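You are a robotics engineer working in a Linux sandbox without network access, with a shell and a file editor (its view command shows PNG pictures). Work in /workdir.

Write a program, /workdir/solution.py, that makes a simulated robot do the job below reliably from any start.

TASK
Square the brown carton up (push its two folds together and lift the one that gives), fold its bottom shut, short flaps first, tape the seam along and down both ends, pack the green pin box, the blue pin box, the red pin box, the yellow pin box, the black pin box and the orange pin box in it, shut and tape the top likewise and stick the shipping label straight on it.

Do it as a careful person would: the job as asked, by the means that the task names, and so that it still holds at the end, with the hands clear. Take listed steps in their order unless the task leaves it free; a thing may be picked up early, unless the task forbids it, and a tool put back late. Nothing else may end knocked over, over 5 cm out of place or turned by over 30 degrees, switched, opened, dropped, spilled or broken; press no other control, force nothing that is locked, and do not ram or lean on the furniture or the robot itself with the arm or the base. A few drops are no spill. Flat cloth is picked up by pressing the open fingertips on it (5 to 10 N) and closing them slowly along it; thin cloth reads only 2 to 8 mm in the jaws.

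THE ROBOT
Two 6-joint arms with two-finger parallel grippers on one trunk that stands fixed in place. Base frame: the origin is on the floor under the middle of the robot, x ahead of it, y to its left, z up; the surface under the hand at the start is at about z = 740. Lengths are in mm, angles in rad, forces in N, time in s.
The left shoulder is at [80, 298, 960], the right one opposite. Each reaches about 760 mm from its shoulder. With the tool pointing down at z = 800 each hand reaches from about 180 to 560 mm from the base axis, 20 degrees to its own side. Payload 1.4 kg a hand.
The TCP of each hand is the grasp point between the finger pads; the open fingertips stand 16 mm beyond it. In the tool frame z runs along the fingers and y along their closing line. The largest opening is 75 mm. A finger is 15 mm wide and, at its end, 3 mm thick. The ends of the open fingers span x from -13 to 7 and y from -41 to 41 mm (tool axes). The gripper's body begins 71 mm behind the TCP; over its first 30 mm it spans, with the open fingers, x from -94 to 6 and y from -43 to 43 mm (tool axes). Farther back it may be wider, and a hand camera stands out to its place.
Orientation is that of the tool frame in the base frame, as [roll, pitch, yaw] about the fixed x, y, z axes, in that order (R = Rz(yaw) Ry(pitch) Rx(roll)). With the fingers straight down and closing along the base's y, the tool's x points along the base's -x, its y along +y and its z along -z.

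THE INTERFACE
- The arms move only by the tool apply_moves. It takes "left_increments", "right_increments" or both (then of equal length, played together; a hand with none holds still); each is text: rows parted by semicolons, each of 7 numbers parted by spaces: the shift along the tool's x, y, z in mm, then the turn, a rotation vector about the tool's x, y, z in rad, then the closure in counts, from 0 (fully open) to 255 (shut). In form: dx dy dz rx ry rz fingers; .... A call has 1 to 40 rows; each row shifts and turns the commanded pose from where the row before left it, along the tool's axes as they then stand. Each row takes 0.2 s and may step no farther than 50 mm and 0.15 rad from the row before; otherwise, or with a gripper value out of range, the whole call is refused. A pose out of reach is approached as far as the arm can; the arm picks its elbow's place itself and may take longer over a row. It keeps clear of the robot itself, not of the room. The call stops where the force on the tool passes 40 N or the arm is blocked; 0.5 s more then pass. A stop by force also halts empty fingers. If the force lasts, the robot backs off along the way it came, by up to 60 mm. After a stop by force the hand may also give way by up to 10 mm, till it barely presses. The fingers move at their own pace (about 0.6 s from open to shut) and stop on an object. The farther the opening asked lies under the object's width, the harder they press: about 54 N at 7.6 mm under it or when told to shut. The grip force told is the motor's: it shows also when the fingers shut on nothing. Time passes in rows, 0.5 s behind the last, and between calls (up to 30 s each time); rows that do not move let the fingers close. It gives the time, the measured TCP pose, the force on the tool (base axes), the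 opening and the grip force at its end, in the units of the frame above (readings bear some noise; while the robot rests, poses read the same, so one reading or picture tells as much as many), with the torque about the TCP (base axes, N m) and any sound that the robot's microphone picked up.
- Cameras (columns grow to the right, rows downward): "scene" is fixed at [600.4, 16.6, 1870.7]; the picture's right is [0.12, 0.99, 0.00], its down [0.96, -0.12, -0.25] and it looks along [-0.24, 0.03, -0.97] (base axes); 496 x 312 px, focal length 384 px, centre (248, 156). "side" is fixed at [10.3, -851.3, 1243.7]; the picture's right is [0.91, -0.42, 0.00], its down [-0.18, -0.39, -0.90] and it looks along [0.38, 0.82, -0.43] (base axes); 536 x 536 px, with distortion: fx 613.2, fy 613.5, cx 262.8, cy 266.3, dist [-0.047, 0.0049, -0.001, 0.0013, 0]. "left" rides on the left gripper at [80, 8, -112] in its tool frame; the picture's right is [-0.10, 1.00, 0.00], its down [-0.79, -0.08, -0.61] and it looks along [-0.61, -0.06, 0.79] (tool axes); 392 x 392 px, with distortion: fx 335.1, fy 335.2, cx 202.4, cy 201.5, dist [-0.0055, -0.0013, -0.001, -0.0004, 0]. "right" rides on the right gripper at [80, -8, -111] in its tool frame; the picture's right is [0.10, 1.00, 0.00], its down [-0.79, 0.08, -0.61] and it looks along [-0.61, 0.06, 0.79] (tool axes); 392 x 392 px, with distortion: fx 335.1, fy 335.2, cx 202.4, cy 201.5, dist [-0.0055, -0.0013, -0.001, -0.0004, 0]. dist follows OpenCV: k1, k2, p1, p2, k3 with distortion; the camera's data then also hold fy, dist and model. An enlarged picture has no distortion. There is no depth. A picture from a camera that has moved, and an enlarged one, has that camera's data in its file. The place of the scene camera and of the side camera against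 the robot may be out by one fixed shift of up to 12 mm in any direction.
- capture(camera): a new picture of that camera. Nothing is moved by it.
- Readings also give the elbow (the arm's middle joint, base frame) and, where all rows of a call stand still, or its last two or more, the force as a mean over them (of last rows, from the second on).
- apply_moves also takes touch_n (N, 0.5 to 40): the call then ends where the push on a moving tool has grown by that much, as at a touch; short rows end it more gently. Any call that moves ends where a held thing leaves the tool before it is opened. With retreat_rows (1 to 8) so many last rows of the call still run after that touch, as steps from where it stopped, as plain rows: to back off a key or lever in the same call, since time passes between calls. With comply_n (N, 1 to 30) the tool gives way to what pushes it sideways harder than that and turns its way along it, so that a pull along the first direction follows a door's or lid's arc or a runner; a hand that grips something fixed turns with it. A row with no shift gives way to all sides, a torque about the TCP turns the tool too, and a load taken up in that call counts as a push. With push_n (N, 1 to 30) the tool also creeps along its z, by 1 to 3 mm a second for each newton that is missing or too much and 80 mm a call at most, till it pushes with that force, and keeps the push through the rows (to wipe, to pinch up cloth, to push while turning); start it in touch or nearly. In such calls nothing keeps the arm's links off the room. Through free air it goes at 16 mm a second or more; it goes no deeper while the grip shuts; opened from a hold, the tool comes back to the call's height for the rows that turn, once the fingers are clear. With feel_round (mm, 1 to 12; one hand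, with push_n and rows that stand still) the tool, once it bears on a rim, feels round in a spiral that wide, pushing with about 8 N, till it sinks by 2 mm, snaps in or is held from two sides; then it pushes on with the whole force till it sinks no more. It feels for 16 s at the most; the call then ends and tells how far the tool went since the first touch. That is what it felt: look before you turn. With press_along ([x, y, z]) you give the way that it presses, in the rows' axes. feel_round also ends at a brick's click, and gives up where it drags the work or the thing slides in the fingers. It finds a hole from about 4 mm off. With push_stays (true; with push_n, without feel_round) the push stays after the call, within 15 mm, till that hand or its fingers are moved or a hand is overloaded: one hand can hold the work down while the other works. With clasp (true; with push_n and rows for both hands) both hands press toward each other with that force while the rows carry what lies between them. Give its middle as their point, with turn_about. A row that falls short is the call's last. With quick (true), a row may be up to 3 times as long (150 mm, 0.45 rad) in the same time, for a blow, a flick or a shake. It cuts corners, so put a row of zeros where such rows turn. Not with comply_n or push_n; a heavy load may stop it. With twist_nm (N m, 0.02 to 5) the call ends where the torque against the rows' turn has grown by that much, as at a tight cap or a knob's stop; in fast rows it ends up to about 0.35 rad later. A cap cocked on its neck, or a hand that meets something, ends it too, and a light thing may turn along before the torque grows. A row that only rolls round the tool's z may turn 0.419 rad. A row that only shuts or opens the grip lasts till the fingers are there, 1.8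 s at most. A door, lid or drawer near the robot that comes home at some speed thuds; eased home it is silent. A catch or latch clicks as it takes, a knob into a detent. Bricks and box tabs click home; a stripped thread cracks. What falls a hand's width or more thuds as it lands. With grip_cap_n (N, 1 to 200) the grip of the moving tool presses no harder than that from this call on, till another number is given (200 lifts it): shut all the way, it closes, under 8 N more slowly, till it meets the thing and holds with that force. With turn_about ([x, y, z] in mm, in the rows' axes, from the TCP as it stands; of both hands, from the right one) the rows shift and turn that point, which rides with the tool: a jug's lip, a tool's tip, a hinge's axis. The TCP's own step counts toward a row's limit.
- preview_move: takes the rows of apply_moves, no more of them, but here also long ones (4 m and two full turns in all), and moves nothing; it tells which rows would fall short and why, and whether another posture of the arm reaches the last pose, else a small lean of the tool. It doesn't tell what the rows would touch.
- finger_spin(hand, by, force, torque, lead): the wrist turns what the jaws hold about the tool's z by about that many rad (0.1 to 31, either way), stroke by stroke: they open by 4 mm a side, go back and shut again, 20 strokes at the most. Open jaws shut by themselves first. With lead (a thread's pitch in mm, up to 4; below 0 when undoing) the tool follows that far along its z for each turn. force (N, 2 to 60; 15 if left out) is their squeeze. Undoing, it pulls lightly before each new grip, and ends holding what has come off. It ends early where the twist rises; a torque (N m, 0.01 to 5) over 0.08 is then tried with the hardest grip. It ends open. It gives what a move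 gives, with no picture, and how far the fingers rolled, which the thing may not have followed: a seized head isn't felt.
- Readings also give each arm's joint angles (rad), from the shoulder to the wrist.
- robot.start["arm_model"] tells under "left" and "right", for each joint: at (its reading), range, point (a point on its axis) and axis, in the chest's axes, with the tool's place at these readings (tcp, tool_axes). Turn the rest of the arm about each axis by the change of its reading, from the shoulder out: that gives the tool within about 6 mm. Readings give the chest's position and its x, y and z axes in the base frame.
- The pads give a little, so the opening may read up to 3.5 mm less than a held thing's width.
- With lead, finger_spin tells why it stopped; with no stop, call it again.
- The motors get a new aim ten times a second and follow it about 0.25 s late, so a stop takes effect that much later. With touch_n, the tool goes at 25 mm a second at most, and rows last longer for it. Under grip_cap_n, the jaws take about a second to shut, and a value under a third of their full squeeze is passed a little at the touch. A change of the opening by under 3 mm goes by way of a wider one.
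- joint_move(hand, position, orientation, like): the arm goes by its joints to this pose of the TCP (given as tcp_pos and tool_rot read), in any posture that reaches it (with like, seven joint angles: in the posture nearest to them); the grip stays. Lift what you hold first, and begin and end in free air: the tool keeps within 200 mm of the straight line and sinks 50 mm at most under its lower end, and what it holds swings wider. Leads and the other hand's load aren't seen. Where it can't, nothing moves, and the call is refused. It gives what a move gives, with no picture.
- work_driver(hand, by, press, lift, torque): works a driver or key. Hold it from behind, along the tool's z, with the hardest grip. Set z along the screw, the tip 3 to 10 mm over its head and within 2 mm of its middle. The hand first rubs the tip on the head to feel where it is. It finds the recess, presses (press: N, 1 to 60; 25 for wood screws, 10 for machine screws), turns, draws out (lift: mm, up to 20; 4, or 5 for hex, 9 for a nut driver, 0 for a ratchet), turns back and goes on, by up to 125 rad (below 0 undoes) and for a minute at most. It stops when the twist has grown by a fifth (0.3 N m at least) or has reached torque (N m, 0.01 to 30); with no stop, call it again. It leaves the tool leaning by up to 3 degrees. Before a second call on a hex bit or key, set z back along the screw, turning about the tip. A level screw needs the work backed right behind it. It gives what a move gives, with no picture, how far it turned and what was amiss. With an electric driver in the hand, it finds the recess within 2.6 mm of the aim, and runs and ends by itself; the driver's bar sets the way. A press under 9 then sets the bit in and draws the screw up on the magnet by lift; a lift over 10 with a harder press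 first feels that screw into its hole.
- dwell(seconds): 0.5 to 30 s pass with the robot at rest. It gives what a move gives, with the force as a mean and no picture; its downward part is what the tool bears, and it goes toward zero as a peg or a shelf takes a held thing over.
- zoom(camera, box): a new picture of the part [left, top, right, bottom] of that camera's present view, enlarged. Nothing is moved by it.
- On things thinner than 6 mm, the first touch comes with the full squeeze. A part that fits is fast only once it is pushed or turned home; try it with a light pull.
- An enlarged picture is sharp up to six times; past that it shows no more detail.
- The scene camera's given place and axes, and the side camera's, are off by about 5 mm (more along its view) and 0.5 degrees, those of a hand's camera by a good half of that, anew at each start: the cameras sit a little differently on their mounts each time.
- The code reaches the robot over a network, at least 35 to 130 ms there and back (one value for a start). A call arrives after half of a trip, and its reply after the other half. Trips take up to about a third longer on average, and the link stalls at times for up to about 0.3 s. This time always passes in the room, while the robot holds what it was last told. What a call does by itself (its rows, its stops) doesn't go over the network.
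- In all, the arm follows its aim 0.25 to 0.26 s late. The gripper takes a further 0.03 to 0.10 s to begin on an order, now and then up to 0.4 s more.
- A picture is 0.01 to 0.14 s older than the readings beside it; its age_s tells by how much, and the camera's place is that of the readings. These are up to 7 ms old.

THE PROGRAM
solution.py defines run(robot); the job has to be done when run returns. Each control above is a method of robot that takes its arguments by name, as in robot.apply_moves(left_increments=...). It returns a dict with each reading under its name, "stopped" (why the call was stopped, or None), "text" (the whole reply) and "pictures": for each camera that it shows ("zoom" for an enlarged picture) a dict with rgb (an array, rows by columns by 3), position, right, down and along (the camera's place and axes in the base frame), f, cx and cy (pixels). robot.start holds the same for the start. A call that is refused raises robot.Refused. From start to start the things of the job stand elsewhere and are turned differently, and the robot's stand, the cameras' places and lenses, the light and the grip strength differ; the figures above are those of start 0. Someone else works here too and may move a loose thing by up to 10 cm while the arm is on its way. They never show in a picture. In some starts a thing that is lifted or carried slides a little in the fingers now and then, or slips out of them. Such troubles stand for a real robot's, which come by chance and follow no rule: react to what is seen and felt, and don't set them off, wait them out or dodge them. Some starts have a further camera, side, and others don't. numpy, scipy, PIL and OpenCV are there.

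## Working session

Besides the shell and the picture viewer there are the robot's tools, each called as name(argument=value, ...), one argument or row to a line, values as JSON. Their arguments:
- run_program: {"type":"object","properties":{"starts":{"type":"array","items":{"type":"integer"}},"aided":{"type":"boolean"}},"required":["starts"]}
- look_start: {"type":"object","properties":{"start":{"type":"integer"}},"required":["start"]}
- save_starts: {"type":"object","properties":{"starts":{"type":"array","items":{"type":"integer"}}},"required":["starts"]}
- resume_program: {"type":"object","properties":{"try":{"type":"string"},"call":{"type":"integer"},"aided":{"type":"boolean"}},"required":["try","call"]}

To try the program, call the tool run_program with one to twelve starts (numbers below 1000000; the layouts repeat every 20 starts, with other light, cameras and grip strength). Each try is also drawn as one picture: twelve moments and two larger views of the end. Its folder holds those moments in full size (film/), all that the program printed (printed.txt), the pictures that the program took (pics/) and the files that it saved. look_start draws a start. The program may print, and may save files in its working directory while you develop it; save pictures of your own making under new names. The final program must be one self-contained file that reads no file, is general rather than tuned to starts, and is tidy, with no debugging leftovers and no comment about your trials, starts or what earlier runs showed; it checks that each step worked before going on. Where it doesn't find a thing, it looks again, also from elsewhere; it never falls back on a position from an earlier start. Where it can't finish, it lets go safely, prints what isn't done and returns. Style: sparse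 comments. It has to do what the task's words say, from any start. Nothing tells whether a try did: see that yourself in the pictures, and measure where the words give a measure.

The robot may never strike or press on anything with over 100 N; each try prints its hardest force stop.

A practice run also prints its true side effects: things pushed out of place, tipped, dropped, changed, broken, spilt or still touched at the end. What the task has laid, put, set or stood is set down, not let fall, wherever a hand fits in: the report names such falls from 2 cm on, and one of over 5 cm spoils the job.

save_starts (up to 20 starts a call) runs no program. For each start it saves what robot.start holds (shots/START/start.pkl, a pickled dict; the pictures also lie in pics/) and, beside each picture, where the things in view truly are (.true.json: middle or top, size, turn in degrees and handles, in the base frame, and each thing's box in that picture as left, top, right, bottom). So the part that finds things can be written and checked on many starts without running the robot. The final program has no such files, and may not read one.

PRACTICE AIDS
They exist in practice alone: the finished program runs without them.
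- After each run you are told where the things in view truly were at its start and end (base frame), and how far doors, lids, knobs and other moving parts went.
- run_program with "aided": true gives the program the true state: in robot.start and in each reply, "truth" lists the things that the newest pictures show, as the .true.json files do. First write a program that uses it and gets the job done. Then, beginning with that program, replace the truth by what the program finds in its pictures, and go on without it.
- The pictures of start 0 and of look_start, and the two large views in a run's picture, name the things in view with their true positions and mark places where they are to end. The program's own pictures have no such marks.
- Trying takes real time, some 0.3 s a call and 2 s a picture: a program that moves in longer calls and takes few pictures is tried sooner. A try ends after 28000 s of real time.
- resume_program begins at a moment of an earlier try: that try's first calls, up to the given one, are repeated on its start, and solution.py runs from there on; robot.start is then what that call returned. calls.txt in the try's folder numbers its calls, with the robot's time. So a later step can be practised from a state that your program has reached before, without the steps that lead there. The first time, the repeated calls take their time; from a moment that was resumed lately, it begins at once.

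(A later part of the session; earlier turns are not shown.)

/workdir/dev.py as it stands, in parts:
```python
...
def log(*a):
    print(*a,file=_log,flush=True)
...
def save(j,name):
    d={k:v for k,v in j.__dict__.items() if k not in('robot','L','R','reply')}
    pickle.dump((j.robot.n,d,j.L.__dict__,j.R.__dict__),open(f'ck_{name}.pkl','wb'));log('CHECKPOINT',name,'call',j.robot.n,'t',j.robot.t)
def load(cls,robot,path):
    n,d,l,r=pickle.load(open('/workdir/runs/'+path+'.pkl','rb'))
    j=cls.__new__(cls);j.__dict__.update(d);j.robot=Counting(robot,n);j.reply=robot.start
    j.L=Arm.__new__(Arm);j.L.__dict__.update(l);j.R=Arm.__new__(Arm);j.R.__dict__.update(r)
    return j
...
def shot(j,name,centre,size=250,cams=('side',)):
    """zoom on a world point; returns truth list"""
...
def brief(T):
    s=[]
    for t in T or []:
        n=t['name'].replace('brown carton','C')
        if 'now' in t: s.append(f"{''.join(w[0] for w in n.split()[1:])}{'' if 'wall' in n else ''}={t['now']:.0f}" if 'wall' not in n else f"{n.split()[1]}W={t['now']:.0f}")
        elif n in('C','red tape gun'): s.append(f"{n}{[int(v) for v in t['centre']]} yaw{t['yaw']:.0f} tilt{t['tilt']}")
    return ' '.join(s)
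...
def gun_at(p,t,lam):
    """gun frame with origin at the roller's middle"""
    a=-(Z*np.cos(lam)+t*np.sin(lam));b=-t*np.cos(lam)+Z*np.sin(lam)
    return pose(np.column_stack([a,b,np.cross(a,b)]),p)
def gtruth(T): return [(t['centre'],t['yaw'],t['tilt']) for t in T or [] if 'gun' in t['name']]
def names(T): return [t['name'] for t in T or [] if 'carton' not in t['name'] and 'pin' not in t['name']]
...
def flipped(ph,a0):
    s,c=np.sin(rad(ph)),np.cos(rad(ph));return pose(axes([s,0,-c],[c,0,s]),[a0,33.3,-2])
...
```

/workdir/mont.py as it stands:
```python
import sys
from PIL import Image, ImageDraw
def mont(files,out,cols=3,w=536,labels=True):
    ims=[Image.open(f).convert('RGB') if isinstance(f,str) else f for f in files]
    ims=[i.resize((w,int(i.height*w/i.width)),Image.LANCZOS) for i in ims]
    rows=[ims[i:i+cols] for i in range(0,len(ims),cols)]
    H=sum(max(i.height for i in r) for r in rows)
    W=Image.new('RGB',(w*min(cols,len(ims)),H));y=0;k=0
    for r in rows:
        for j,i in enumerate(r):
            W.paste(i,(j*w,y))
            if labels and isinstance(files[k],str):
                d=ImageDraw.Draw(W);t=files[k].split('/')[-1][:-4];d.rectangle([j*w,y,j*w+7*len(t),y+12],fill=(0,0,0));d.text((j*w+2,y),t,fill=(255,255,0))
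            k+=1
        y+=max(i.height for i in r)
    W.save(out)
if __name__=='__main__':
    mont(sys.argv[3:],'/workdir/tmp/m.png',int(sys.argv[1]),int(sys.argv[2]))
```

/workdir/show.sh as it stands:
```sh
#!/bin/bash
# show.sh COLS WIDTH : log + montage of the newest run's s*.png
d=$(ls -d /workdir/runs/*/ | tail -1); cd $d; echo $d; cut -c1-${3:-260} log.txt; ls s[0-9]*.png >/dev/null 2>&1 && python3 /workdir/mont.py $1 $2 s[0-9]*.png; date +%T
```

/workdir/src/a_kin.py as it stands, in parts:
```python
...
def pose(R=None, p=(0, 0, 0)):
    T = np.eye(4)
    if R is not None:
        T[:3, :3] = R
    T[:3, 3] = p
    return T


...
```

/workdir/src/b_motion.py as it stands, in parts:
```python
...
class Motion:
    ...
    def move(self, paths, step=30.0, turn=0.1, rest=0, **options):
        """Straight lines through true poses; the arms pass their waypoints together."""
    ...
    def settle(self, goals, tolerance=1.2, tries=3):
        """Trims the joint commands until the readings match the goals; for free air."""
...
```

```bash
cd /workdir; ./show.sh 3 400
```

```text
/workdir/runs/030_start0/
f90 C[332, -95, 869] yaw-54 tilt90 bbf=91 rbf=102 lbf=99 fbf=91 rightW=89 backW=91 leftW=89 [-0.8  0.8 14.5] [-1.5 -0.9  7.9]
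 n 147 | l now [406.5  -7.8 938. ] aim-now [ 4.9 -4.2 -2.3] dr [-0.8 -0.2  0.3] F [-0.8  0.8 14.5] gap 0.3 | r now [ 408.7 -129.   928.4] aim-now [7.2 4.  4.7] dr [ 0.7 -1.6  0.5] F [-1.5 -0.9  7.9] gap 0.0
both C[338, -90, 869] yaw-54 tilt90 fbf=91 rbf=100 lbf=102 bbf=91 rightW=89 leftW=89 backW=91 [ 0.3  1.4 16.1] [-1.3 -0.9  7.9]
 n 150 | l now [385.8 -20.9 937.7] aim-now [ 2.1 -6.9 -1.6] dr [-1.1 -0.5 -0. ] F [ 0.3  1.4 16.1] gap 49.9 | r now [ 409.  -129.1  928.3] aim-now [6.9 4.1 4.8] dr [ 0.8 -1.4  0.3] F [-1.3 -0.9  7.9] gap 0.0
hold C[336, -91, 869] yaw-54 tilt90 fbf=91 bbf=91 lbf=102 rbf=100 leftW=89 backW=91 rightW=89 [-0.7  1.1 16.4] [1.9 0.4 0.5]
 n 153 | l now [384.  -22.1 938.3] aim-now [ 3.9 -5.7 -2.2] dr [-1.  -0.7 -0.1] F [-0.7  1.1 16.4] gap 49.9 | r now [ 323.  -298.3  912.6] aim-now [ 2.4 -1.7  2.7] dr [-0.3 -0.6 -0.5] F [1.9 0.4 0.5] gap 0.0
CHECKPOINT hold call 153 t 199.9
[0.92, 0.24, 0.24]
turned C[335, -92, 869] yaw-54 tilt90 fbf=91 bbf=91 lbf=102 rbf=100 backW=91 red tape gun[469, -363, 769] yaw-64 tilt0 rightW=89 [-0.3  0.8 15. ] [-0.6  1.  -1.1]
flip C[334, -93, 869] yaw-54 tilt90 fbf=91 bbf=91 lbf=102 red tape gun[471, -361, 812] yaw-65 tilt1 rbf=100 backW=91 rightW=89 [-1.   1.  15.7] [-0.2 -0.2 -4.8]
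[ 468.  -362.5  812.6]
 n 184 | l now [383.2 -23.2 939.1] aim-now [ 4.7 -4.6 -3. ] dr [-0.9 -0.5  0.1] F [-1.   1.  15.7] gap 50.1 | r now [ 431.4 -326.3  810.8] aim-now [ 0.8 -0.7  6.2] dr [ 0.3 -0.7  0.3] F [-0.2 -0.2 -4.8] gap 21.9
[1.23, 0.93, 1.12, 0.85, 0.45, 0.44, 0.69]
ready C[334, -93, 869] yaw-54 tilt90 fbf=91 bbf=91 lbf=102 red tape gun[494, -182, 1030] yaw-54 tilt91 rbf=100 leftW=89 backW=91 [-0.6  1.  16. ] [ 1.8 -0.1 -3.3]
[ 491.6 -182.5 1025.2]
 n 190 | l now [382.5 -23.9 939.1] aim-now [ 5.3 -3.9 -3. ] dr [-0.9 -0.6  0.2] F [-0.6  1.  16. ] gap 50.1 | r now [ 476.9 -157.2 1067.6] aim-now [-0.3 -0.3 -0.5] dr [-0.1  0.2  0.2] F [ 1.8 -0.1 -3.3] gap 21.9
CHECKPOINT ready call 190 t 244.8
17:50:52
```

View /workdir/tmp/m.png

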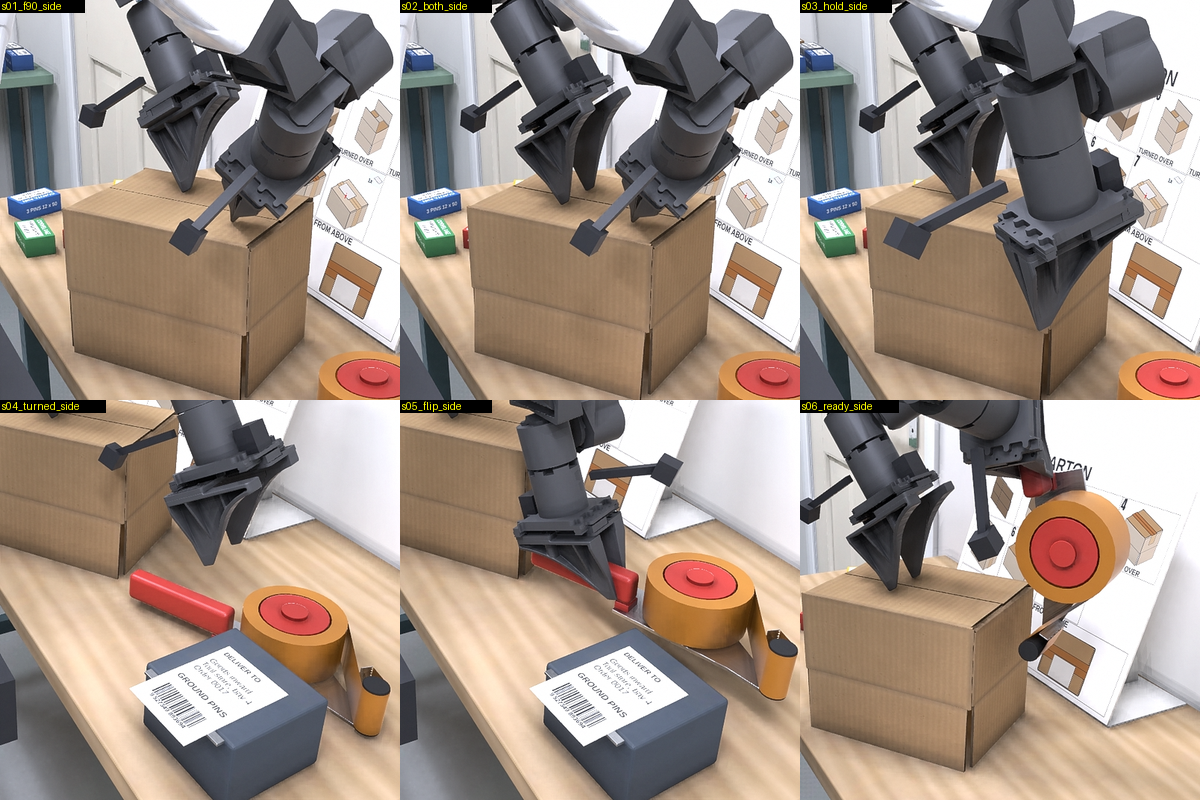

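```bash
cd /workdir
cat > solution.py <<'EOF'
exec(open('/workdir/dev.py').read())
def run(robot):
    j=load(Motion,robot,'030_start0/ck_ready');L,R=j.L,j.R;H=j.H
    M=pose(rz(rad(36)),[400,-45,920]);j.M=M;Mr=M[:3,:3];t=Mr[:,1]
    g=lambda s,h,lam:gun_at(at(M,[0,s,h]),t,rad(lam))@H
    rp=at(inv(H),[0,0,0]);rol=lambda:at(inv(M)@R.now@inv(H),[0,0,0])
    def look(n,size=110):
        T=shot(j,n,at(M,rol()),size);log(n,brief(T),rol(),Mr.T@R.force,names(T),at(R.now@inv(H),[-141.5,50.5,0]))
    def press(ft,fz): R.loads['p']=(t*ft-Z*fz,rp)
    j.move({R:g(-126,-48,12)},step=6,rest=2);press(4,0);j.move({R:g(-125,-48,12)},rest=5);look('wall');save(j,'wall')
    j.move({R:g(-125,-20,12)},step=5,rest=2);look('up')
    j.move({R:g(-125,-2,12)},step=5,rest=1)
    for a in (30,60,90):
        press(4*np.cos(rad(a))+1,7*np.sin(rad(a)));j.move({R:g(-113-12*np.cos(rad(a)),12*np.sin(rad(a)),14)},step=4,rest=1)
    look('corner')
    j.move({R:g(-70,12,16)},step=5,rest=2);look('top');save(j,'top')
EOF
```

```text
(no output)
```

resume_program(
  try="030_start0",
  call=190,
  aided=true,
)

```text
start 0: the program ran to its end; ended at 260 s after 12 calls; force stops 0; side effects: pk carton back bottom is still touched; pk carton front bottom is still touched; pk gun is still touched; picture: runs/031_start0/film.png
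truly, at the start (base frame, mm): brown carton middle [435.0, 86.0, 742.0], turned -84.0 degrees; pin box middle [315.0, 317.0, 755.0], turned -93.0 degrees; brown carton inside top [393.0, 82.0, 823.0], turned -84.0 degrees; pin box middle [355.0, 459.0, 755.0], turned -163.0 degrees; pin box middle [396.0, 262.0, 755.0], turned -49.0 degrees; pin box middle [507.0, 438.0, 755.0], turned -114.0 degrees; pin box middle [525.0, 305.0, 755.0], turned -119.0 degrees; pin box middle [601.0, 437.0, 755.0], turned -71.0 degrees; shipping label middle [326.0, -472.0, 815.0], turned -85.0 degrees; brown carton front bottom flap middle [347.0, 78.0, 742.0], turned to 0.0 degrees (shut 90.0, open 0.0); brown carton left bottom flap middle [347.0, 108.0, 748.0], turned to 0.0 degrees (shut 90.0, open 0.0); brown carton back bottom flap middle [362.0, -81.0, 751.0], turned to 0.0 degrees (shut 90.0, open 0.0); brown carton right bottom flap middle [369.0, -111.0, 745.0], turned to -0.0 degrees (shut 90.0, open 0.0); brown carton left wall middle [432.0, 116.0, 748.0], turned to 2.0 degrees (shut 90.0, open 0.0); brown carton back wall middle [451.0, -73.0, 751.0], turned to 178.0 degrees (shut 90.0, open 0.0); brown carton right wall middle [454.0, -103.0, 745.0], turned to 2.0 degrees (shut 90.0, open 0.0)
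truly, at the end (base frame, mm): brown carton middle [334.0, -93.0, 869.0], turned -54.0 degrees; pin box middle [315.0, 317.0, 755.0], turned -93.0 degrees; brown carton inside top [400.0, -45.0, 911.0], turned -54.0 degrees; pin box middle [355.0, 459.0, 755.0], turned -163.0 degrees; pin box middle [392.0, 282.0, 755.0], turned -47.0 degrees; pin box middle [507.0, 438.0, 755.0], turned -114.0 degrees; pin box middle [525.0, 305.0, 755.0], turned -119.0 degrees; pin box middle [601.0, 437.0, 755.0], turned -71.0 degrees; shipping label middle [326.0, -472.0, 815.0], turned -85.0 degrees; brown carton front bottom flap middle [367.0, -69.0, 916.0], turned to 90.9 degrees (shut 90.0, open 0.0); brown carton back bottom flap middle [435.0, -22.0, 916.0], turned to 90.8 degrees (shut 90.0, open 0.0); brown carton left bottom flap middle [358.0, 13.0, 904.0], turned to 102.5 degrees (shut 90.0, open 0.0); red tape gun middle [451.0, -153.0, 1048.0], turned -78.0 degrees; brown carton right bottom flap middle [443.0, -104.0, 906.0], turned to 100.3 degrees (shut 90.0, open 0.0); brown carton back wall middle [468.0, 2.0, 869.0], turned to 90.7 degrees (shut 90.0, open 0.0); brown carton right wall middle [466.0, -136.0, 869.0], turned to 89.3 degrees (shut 90.0, open 0.0)
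truly, parts that move: brown carton front bottom flap turns from 90 (shut) to 0 (open) degrees: 0 at the start, -1.4 to 90.9 on the way, 90.9 at the end; brown carton left bottom flap turns from 90 (shut) to 0 (open) degrees: 0 at the start, 0 to 102.5 on the way, 102.5 at the end; brown carton back bottom flap turns from 90 (shut) to 0 (open) degrees: 0 at the start, 0 to 90.9 on the way, 90.8 at the end; brown carton right bottom flap turns from 90 (shut) to 0 (open) degrees: -0 at the start, -0 to 102 on the way, 100.3 at the end; brown carton left wall turns from 90 (shut) to 0 (open) degrees: 2 at the start, 2 to 2 on the way, 2 at the end; brown carton back wall turns from 90 (shut) to 0 (open) degrees: 178 at the start, 90.7 to 178 on the way, 90.7 at the end; brown carton right wall turns from 90 (shut) to 0 (open) degrees: 2 at the start, 2 to 89.3 on the way, 89.3 at the end; brown carton front top flap turns from 90 (shut) to 0 (open) degrees: -0.3 at the start, -3 to -0.3 on the way, -3 at the end
```

```bash
cd /workdir; ./show.sh 4 330
```

```text
/workdir/runs/031_start0/
   SOUND 192 None ['heard: rip']
wall C[334, -93, 869] yaw-54 tilt90 fbf=91 bbf=91 lbf=102 red tape gun[487, -162, 1029] yaw-50 tilt91 rbf=100 backW=91 rightW=89 [   2.  -120.5  -44.6] [ 0.2 -4.1 -3.9] ['red tape gun'] [ 483.3 -159.6 1024.1]
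CHECKPOINT wall call 193 t 248.2
up C[334, -93, 869] yaw-54 tilt90 fbf=91 bbf=91 lbf=102 red tape gun[486, -163, 1047] yaw-56 tilt90 rbf=100 backW=91 rightW=89 [  -2.6 -120.5  -27.2] [-0.4 -3.7 -5.7] ['red tape gun'] [ 482.2 -160.8 1041.5]
   SOUND 196 None ['heard: rip']
   SOUND 197 None ['heard: rip']
corner C[334, -93, 869] yaw-54 tilt90 fbf=91 bbf=91 lbf=102 red tape gun[472, -162, 1063] yaw-72 tilt85 rbf=100 backW=91 rightW=89 [ -24.8 -120.8  -11.7] [-0.7 -3.2 -2.3] ['red tape gun'] [ 468.3 -161.1 1057.5]
top C[334, -93, 869] yaw-54 tilt90 fbf=91 bbf=91 lbf=102 red tape gun[451, -153, 1048] yaw-78 tilt81 rbf=100 backW=91 rightW=89 [ -49.6 -118.3  -25.6] [ 1.5 -7.9 -3.1] ['red tape gun'] [ 446.2 -151.  1042.5]
CHECKPOINT top call 202 t 259.4
17:55:48
```

View /workdir/tmp/m.png

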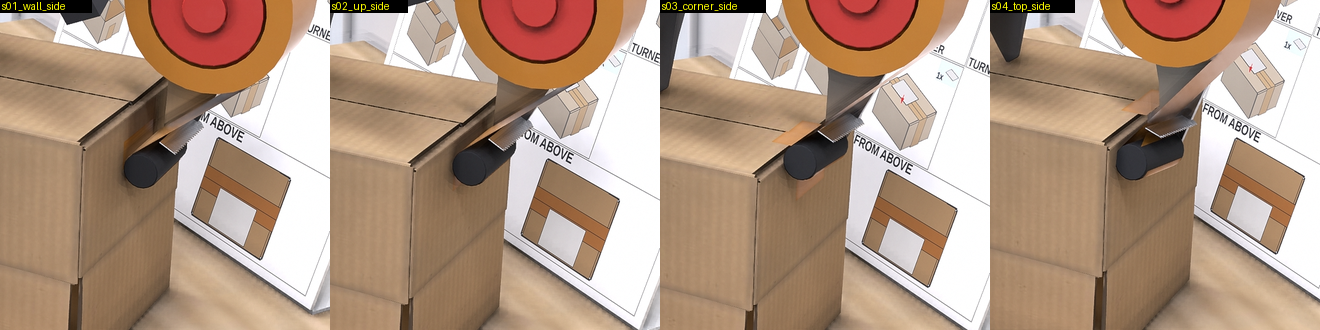

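```bash
cd /workdir
cat > solution.py <<'EOF'
exec(open('/workdir/dev.py').read())
def run(robot):
    j=load(Motion,robot,'031_start0/ck_wall');L,R=j.L,j.R;H=j.H
    M=j.M;Mr=M[:3,:3];t=Mr[:,1]
    g=lambda s,h,lam:gun_at(at(M,[0,s,h]),t,rad(lam))@H
    rp=at(inv(H),[0,0,0]);rol=lambda:at(inv(M)@R.now@inv(H),[0,0,0])
    def look(n,size=75,c=None):
        T=shot(j,n,at(M,c if c is not None else [0,-110,-10]),size);log(n,gtruth(T),rol(),Mr.T@R.force,names(T),at(R.now@inv(H),[-141.5,50.5,0]))
    def press(ft,fz): R.loads['p']=(t*ft-Z*fz,rp)
    def go(s,h,lam,n=2):
        j.move({R:g(s,h,lam)},step=8,rest=1)
        j.settle({R:R.aim},2.5,n)
    look('wall')
    press(0,0);go(-140,-45,12);look('off')
    go(-140,-10,12);look('up')
    go(-140,30,12);look('high')
    go(-90,30,12);look('over')
    go(-60,30,12);look('over2');save(j,'over2')
EOF
```

```text
(no output)
```

resume_program(
  try="031_start0",
  call=193,
  aided=true,
)

```text
start 0: the program ran to its end; ended at 261 s after 15 calls; force stops 0; side effects: pk carton back bottom is still touched; pk carton front bottom is still touched; pk gun is still touched; picture: runs/032_start0/film.png
truly, at the start (base frame, mm): brown carton middle [435.0, 86.0, 742.0], turned -84.0 degrees; pin box middle [315.0, 317.0, 755.0], turned -93.0 degrees; brown carton inside top [393.0, 82.0, 823.0], turned -84.0 degrees; pin box middle [355.0, 459.0, 755.0], turned -163.0 degrees; pin box middle [396.0, 262.0, 755.0], turned -49.0 degrees; pin box middle [507.0, 438.0, 755.0], turned -114.0 degrees; pin box middle [525.0, 305.0, 755.0], turned -119.0 degrees; pin box middle [601.0, 437.0, 755.0], turned -71.0 degrees; shipping label middle [326.0, -472.0, 815.0], turned -85.0 degrees; brown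 carton front bottom flap middle [347.0, 78.0, 742.0], turned to 0.0 degrees (shut 90.0, open 0.0); brown carton left bottom flap middle [347.0, 108.0, 748.0], turned to 0.0 degrees (shut 90.0, open 0.0); brown carton back bottom flap middle [362.0, -81.0, 751.0], turned to 0.0 degrees (shut 90.0, open 0.0); brown carton right bottom flap middle [369.0, -111.0, 745.0], turned to -0.0 degrees (shut 90.0, open 0.0); brown carton left wall middle [432.0, 116.0, 748.0], turned to 2.0 degrees (shut 90.0, open 0.0); brown carton back wall middle [451.0, -73.0, 751.0], turned to 178.0 degrees (shut 90.0, open 0.0); brown carton right wall middle [454.0, -103.0, 745.0], turned to 2.0 degrees (shut 90.0, open 0.0)
truly, at the end (base frame, mm): brown carton middle [334.0, -93.0, 869.0], turned -54.0 degrees; pin box middle [315.0, 317.0, 755.0], turned -93.0 degrees; brown carton inside top [400.0, -45.0, 911.0], turned -54.0 degrees; pin box middle [355.0, 459.0, 755.0], turned -163.0 degrees; pin box middle [392.0, 282.0, 755.0], turned -47.0 degrees; pin box middle [507.0, 438.0, 755.0], turned -114.0 degrees; pin box middle [525.0, 305.0, 755.0], turned -119.0 degrees; pin box middle [601.0, 437.0, 755.0], turned -71.0 degrees; shipping label middle [326.0, -472.0, 815.0], turned -85.0 degrees; brown carton front bottom flap middle [367.0, -69.0, 916.0], turned to 90.9 degrees (shut 90.0, open 0.0); brown carton back bottom flap middle [435.0, -22.0, 916.0], turned to 90.8 degrees (shut 90.0, open 0.0); brown carton left bottom flap middle [358.0, 13.0, 904.0], turned to 102.5 degrees (shut 90.0, open 0.0); red tape gun middle [448.0, -109.0, 1103.0], turned -54.0 degrees; brown carton right bottom flap middle [443.0, -104.0, 906.0], turned to 100.3 degrees (shut 90.0, open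 0.0); brown carton back wall middle [468.0, 2.0, 869.0], turned to 90.7 degrees (shut 90.0, open 0.0); brown carton right wall middle [466.0, -136.0, 869.0], turned to 89.3 degrees (shut 90.0, open 0.0)
truly, parts that move: brown carton front bottom flap turns from 90 (shut) to 0 (open) degrees: 0 at the start, 0 to 90.9 on the way, 90.9 at the end; brown carton left bottom flap turns from 90 (shut) to 0 (open) degrees: 0 at the start, 0 to 102.5 on the way, 102.5 at the end; brown carton back bottom flap turns from 90 (shut) to 0 (open) degrees: 0 at the start, 0 to 90.8 on the way, 90.8 at the end; brown carton right bottom flap turns from 90 (shut) to 0 (open) degrees: -0 at the start, -0 to 100.3 on the way, 100.3 at the end; brown carton left wall turns from 90 (shut) to 0 (open) degrees: 2 at the start, 2 to 2 on the way, 2 at the end; brown carton back wall turns from 90 (shut) to 0 (open) degrees: 178 at the start, 90.7 to 178 on the way, 90.7 at the end; brown carton right wall turns from 90 (shut) to 0 (open) degrees: 2 at the start, 2 to 89.3 on the way, 89.3 at the end
```

```bash
cd /workdir; ./show.sh 3 480
```

```text
/workdir/runs/032_start0/
wall [([487.0, -162.0, 1029.0], -50.0, 91)] [   2.  -120.5  -44.6] [ 0.2 -4.1 -3.9] ['red tape gun'] [ 483.3 -159.6 1024.1]
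off [([496.0, -171.0, 1030.0], -51.0, 91)] [   1.1 -138.3  -44.2] [-1.6  0.4 -4.8] ['red tape gun'] [ 493.7 -173.  1024.7]
up [([496.0, -171.0, 1062.0], -54.0, 90)] [  -0.5 -138.2  -11.1] [-0.1  0.6 -5.6] ['red tape gun'] [ 493.7 -173.4 1057.7]
high [([495.0, -172.0, 1106.0], -52.0, 90)] [  -0.3 -139.2   31.4] [-1.   1.1 -4.2] ['red tape gun'] [ 493.3 -174.4 1100.3]
over [([466.0, -134.0, 1102.0], -55.0, 90)] [ -3.4 -90.1  28.8] [ 1.3 -0.7 -2.9] ['red tape gun'] [ 462.8 -135.4 1097.7]
over2 [([448.0, -109.0, 1103.0], -54.0, 90)] [ -2.7 -59.2  29.4] [ 1.3  0.1 -3.6] ['red tape gun'] [ 445.3 -110.1 1098.3]
CHECKPOINT over2 call 208 t 261.1
17:59:08
```

View /workdir/tmp/m.png

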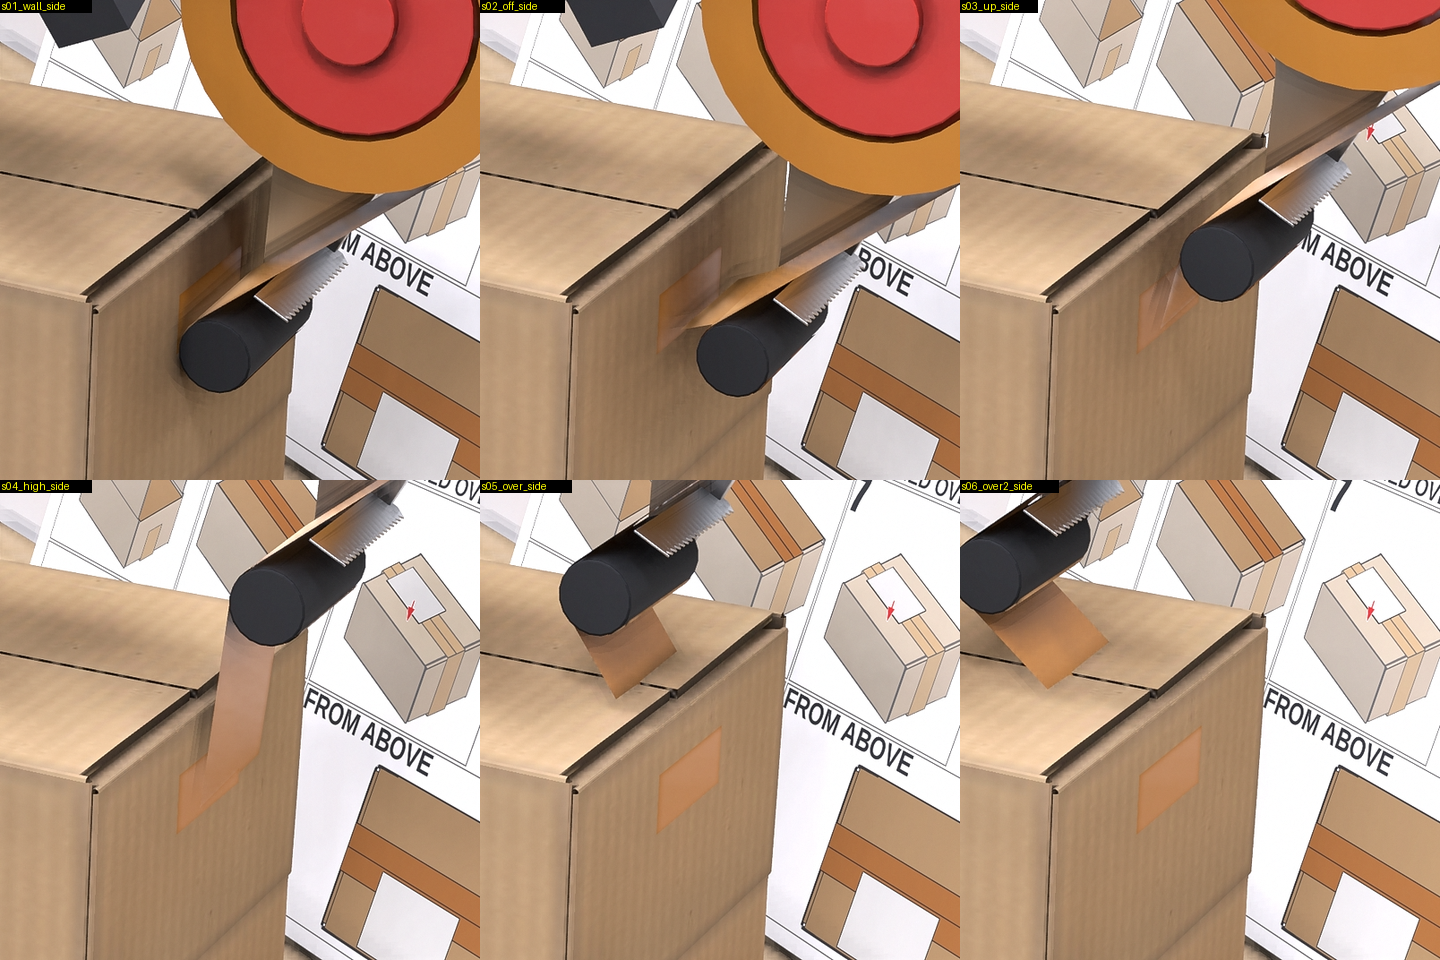

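```bash
cd /workdir; ls; nproc; free -g
```

```text
dev.py
dev0.py
mont.py
pics
runs
shots
show.sh
solution.py
src
start0
t_ba.py
t_cam.py
t_fit.py
t_g.py
t_kin.py
t_lay.py
t_lay2.py
t_reach.py
t_reach2.py
t_reach3.py
t_reach4.py
tmp
2
               total        used        free      shared  buff/cache   available
Mem:               3           0           3           0           0           3
Swap:              0           0           0
```

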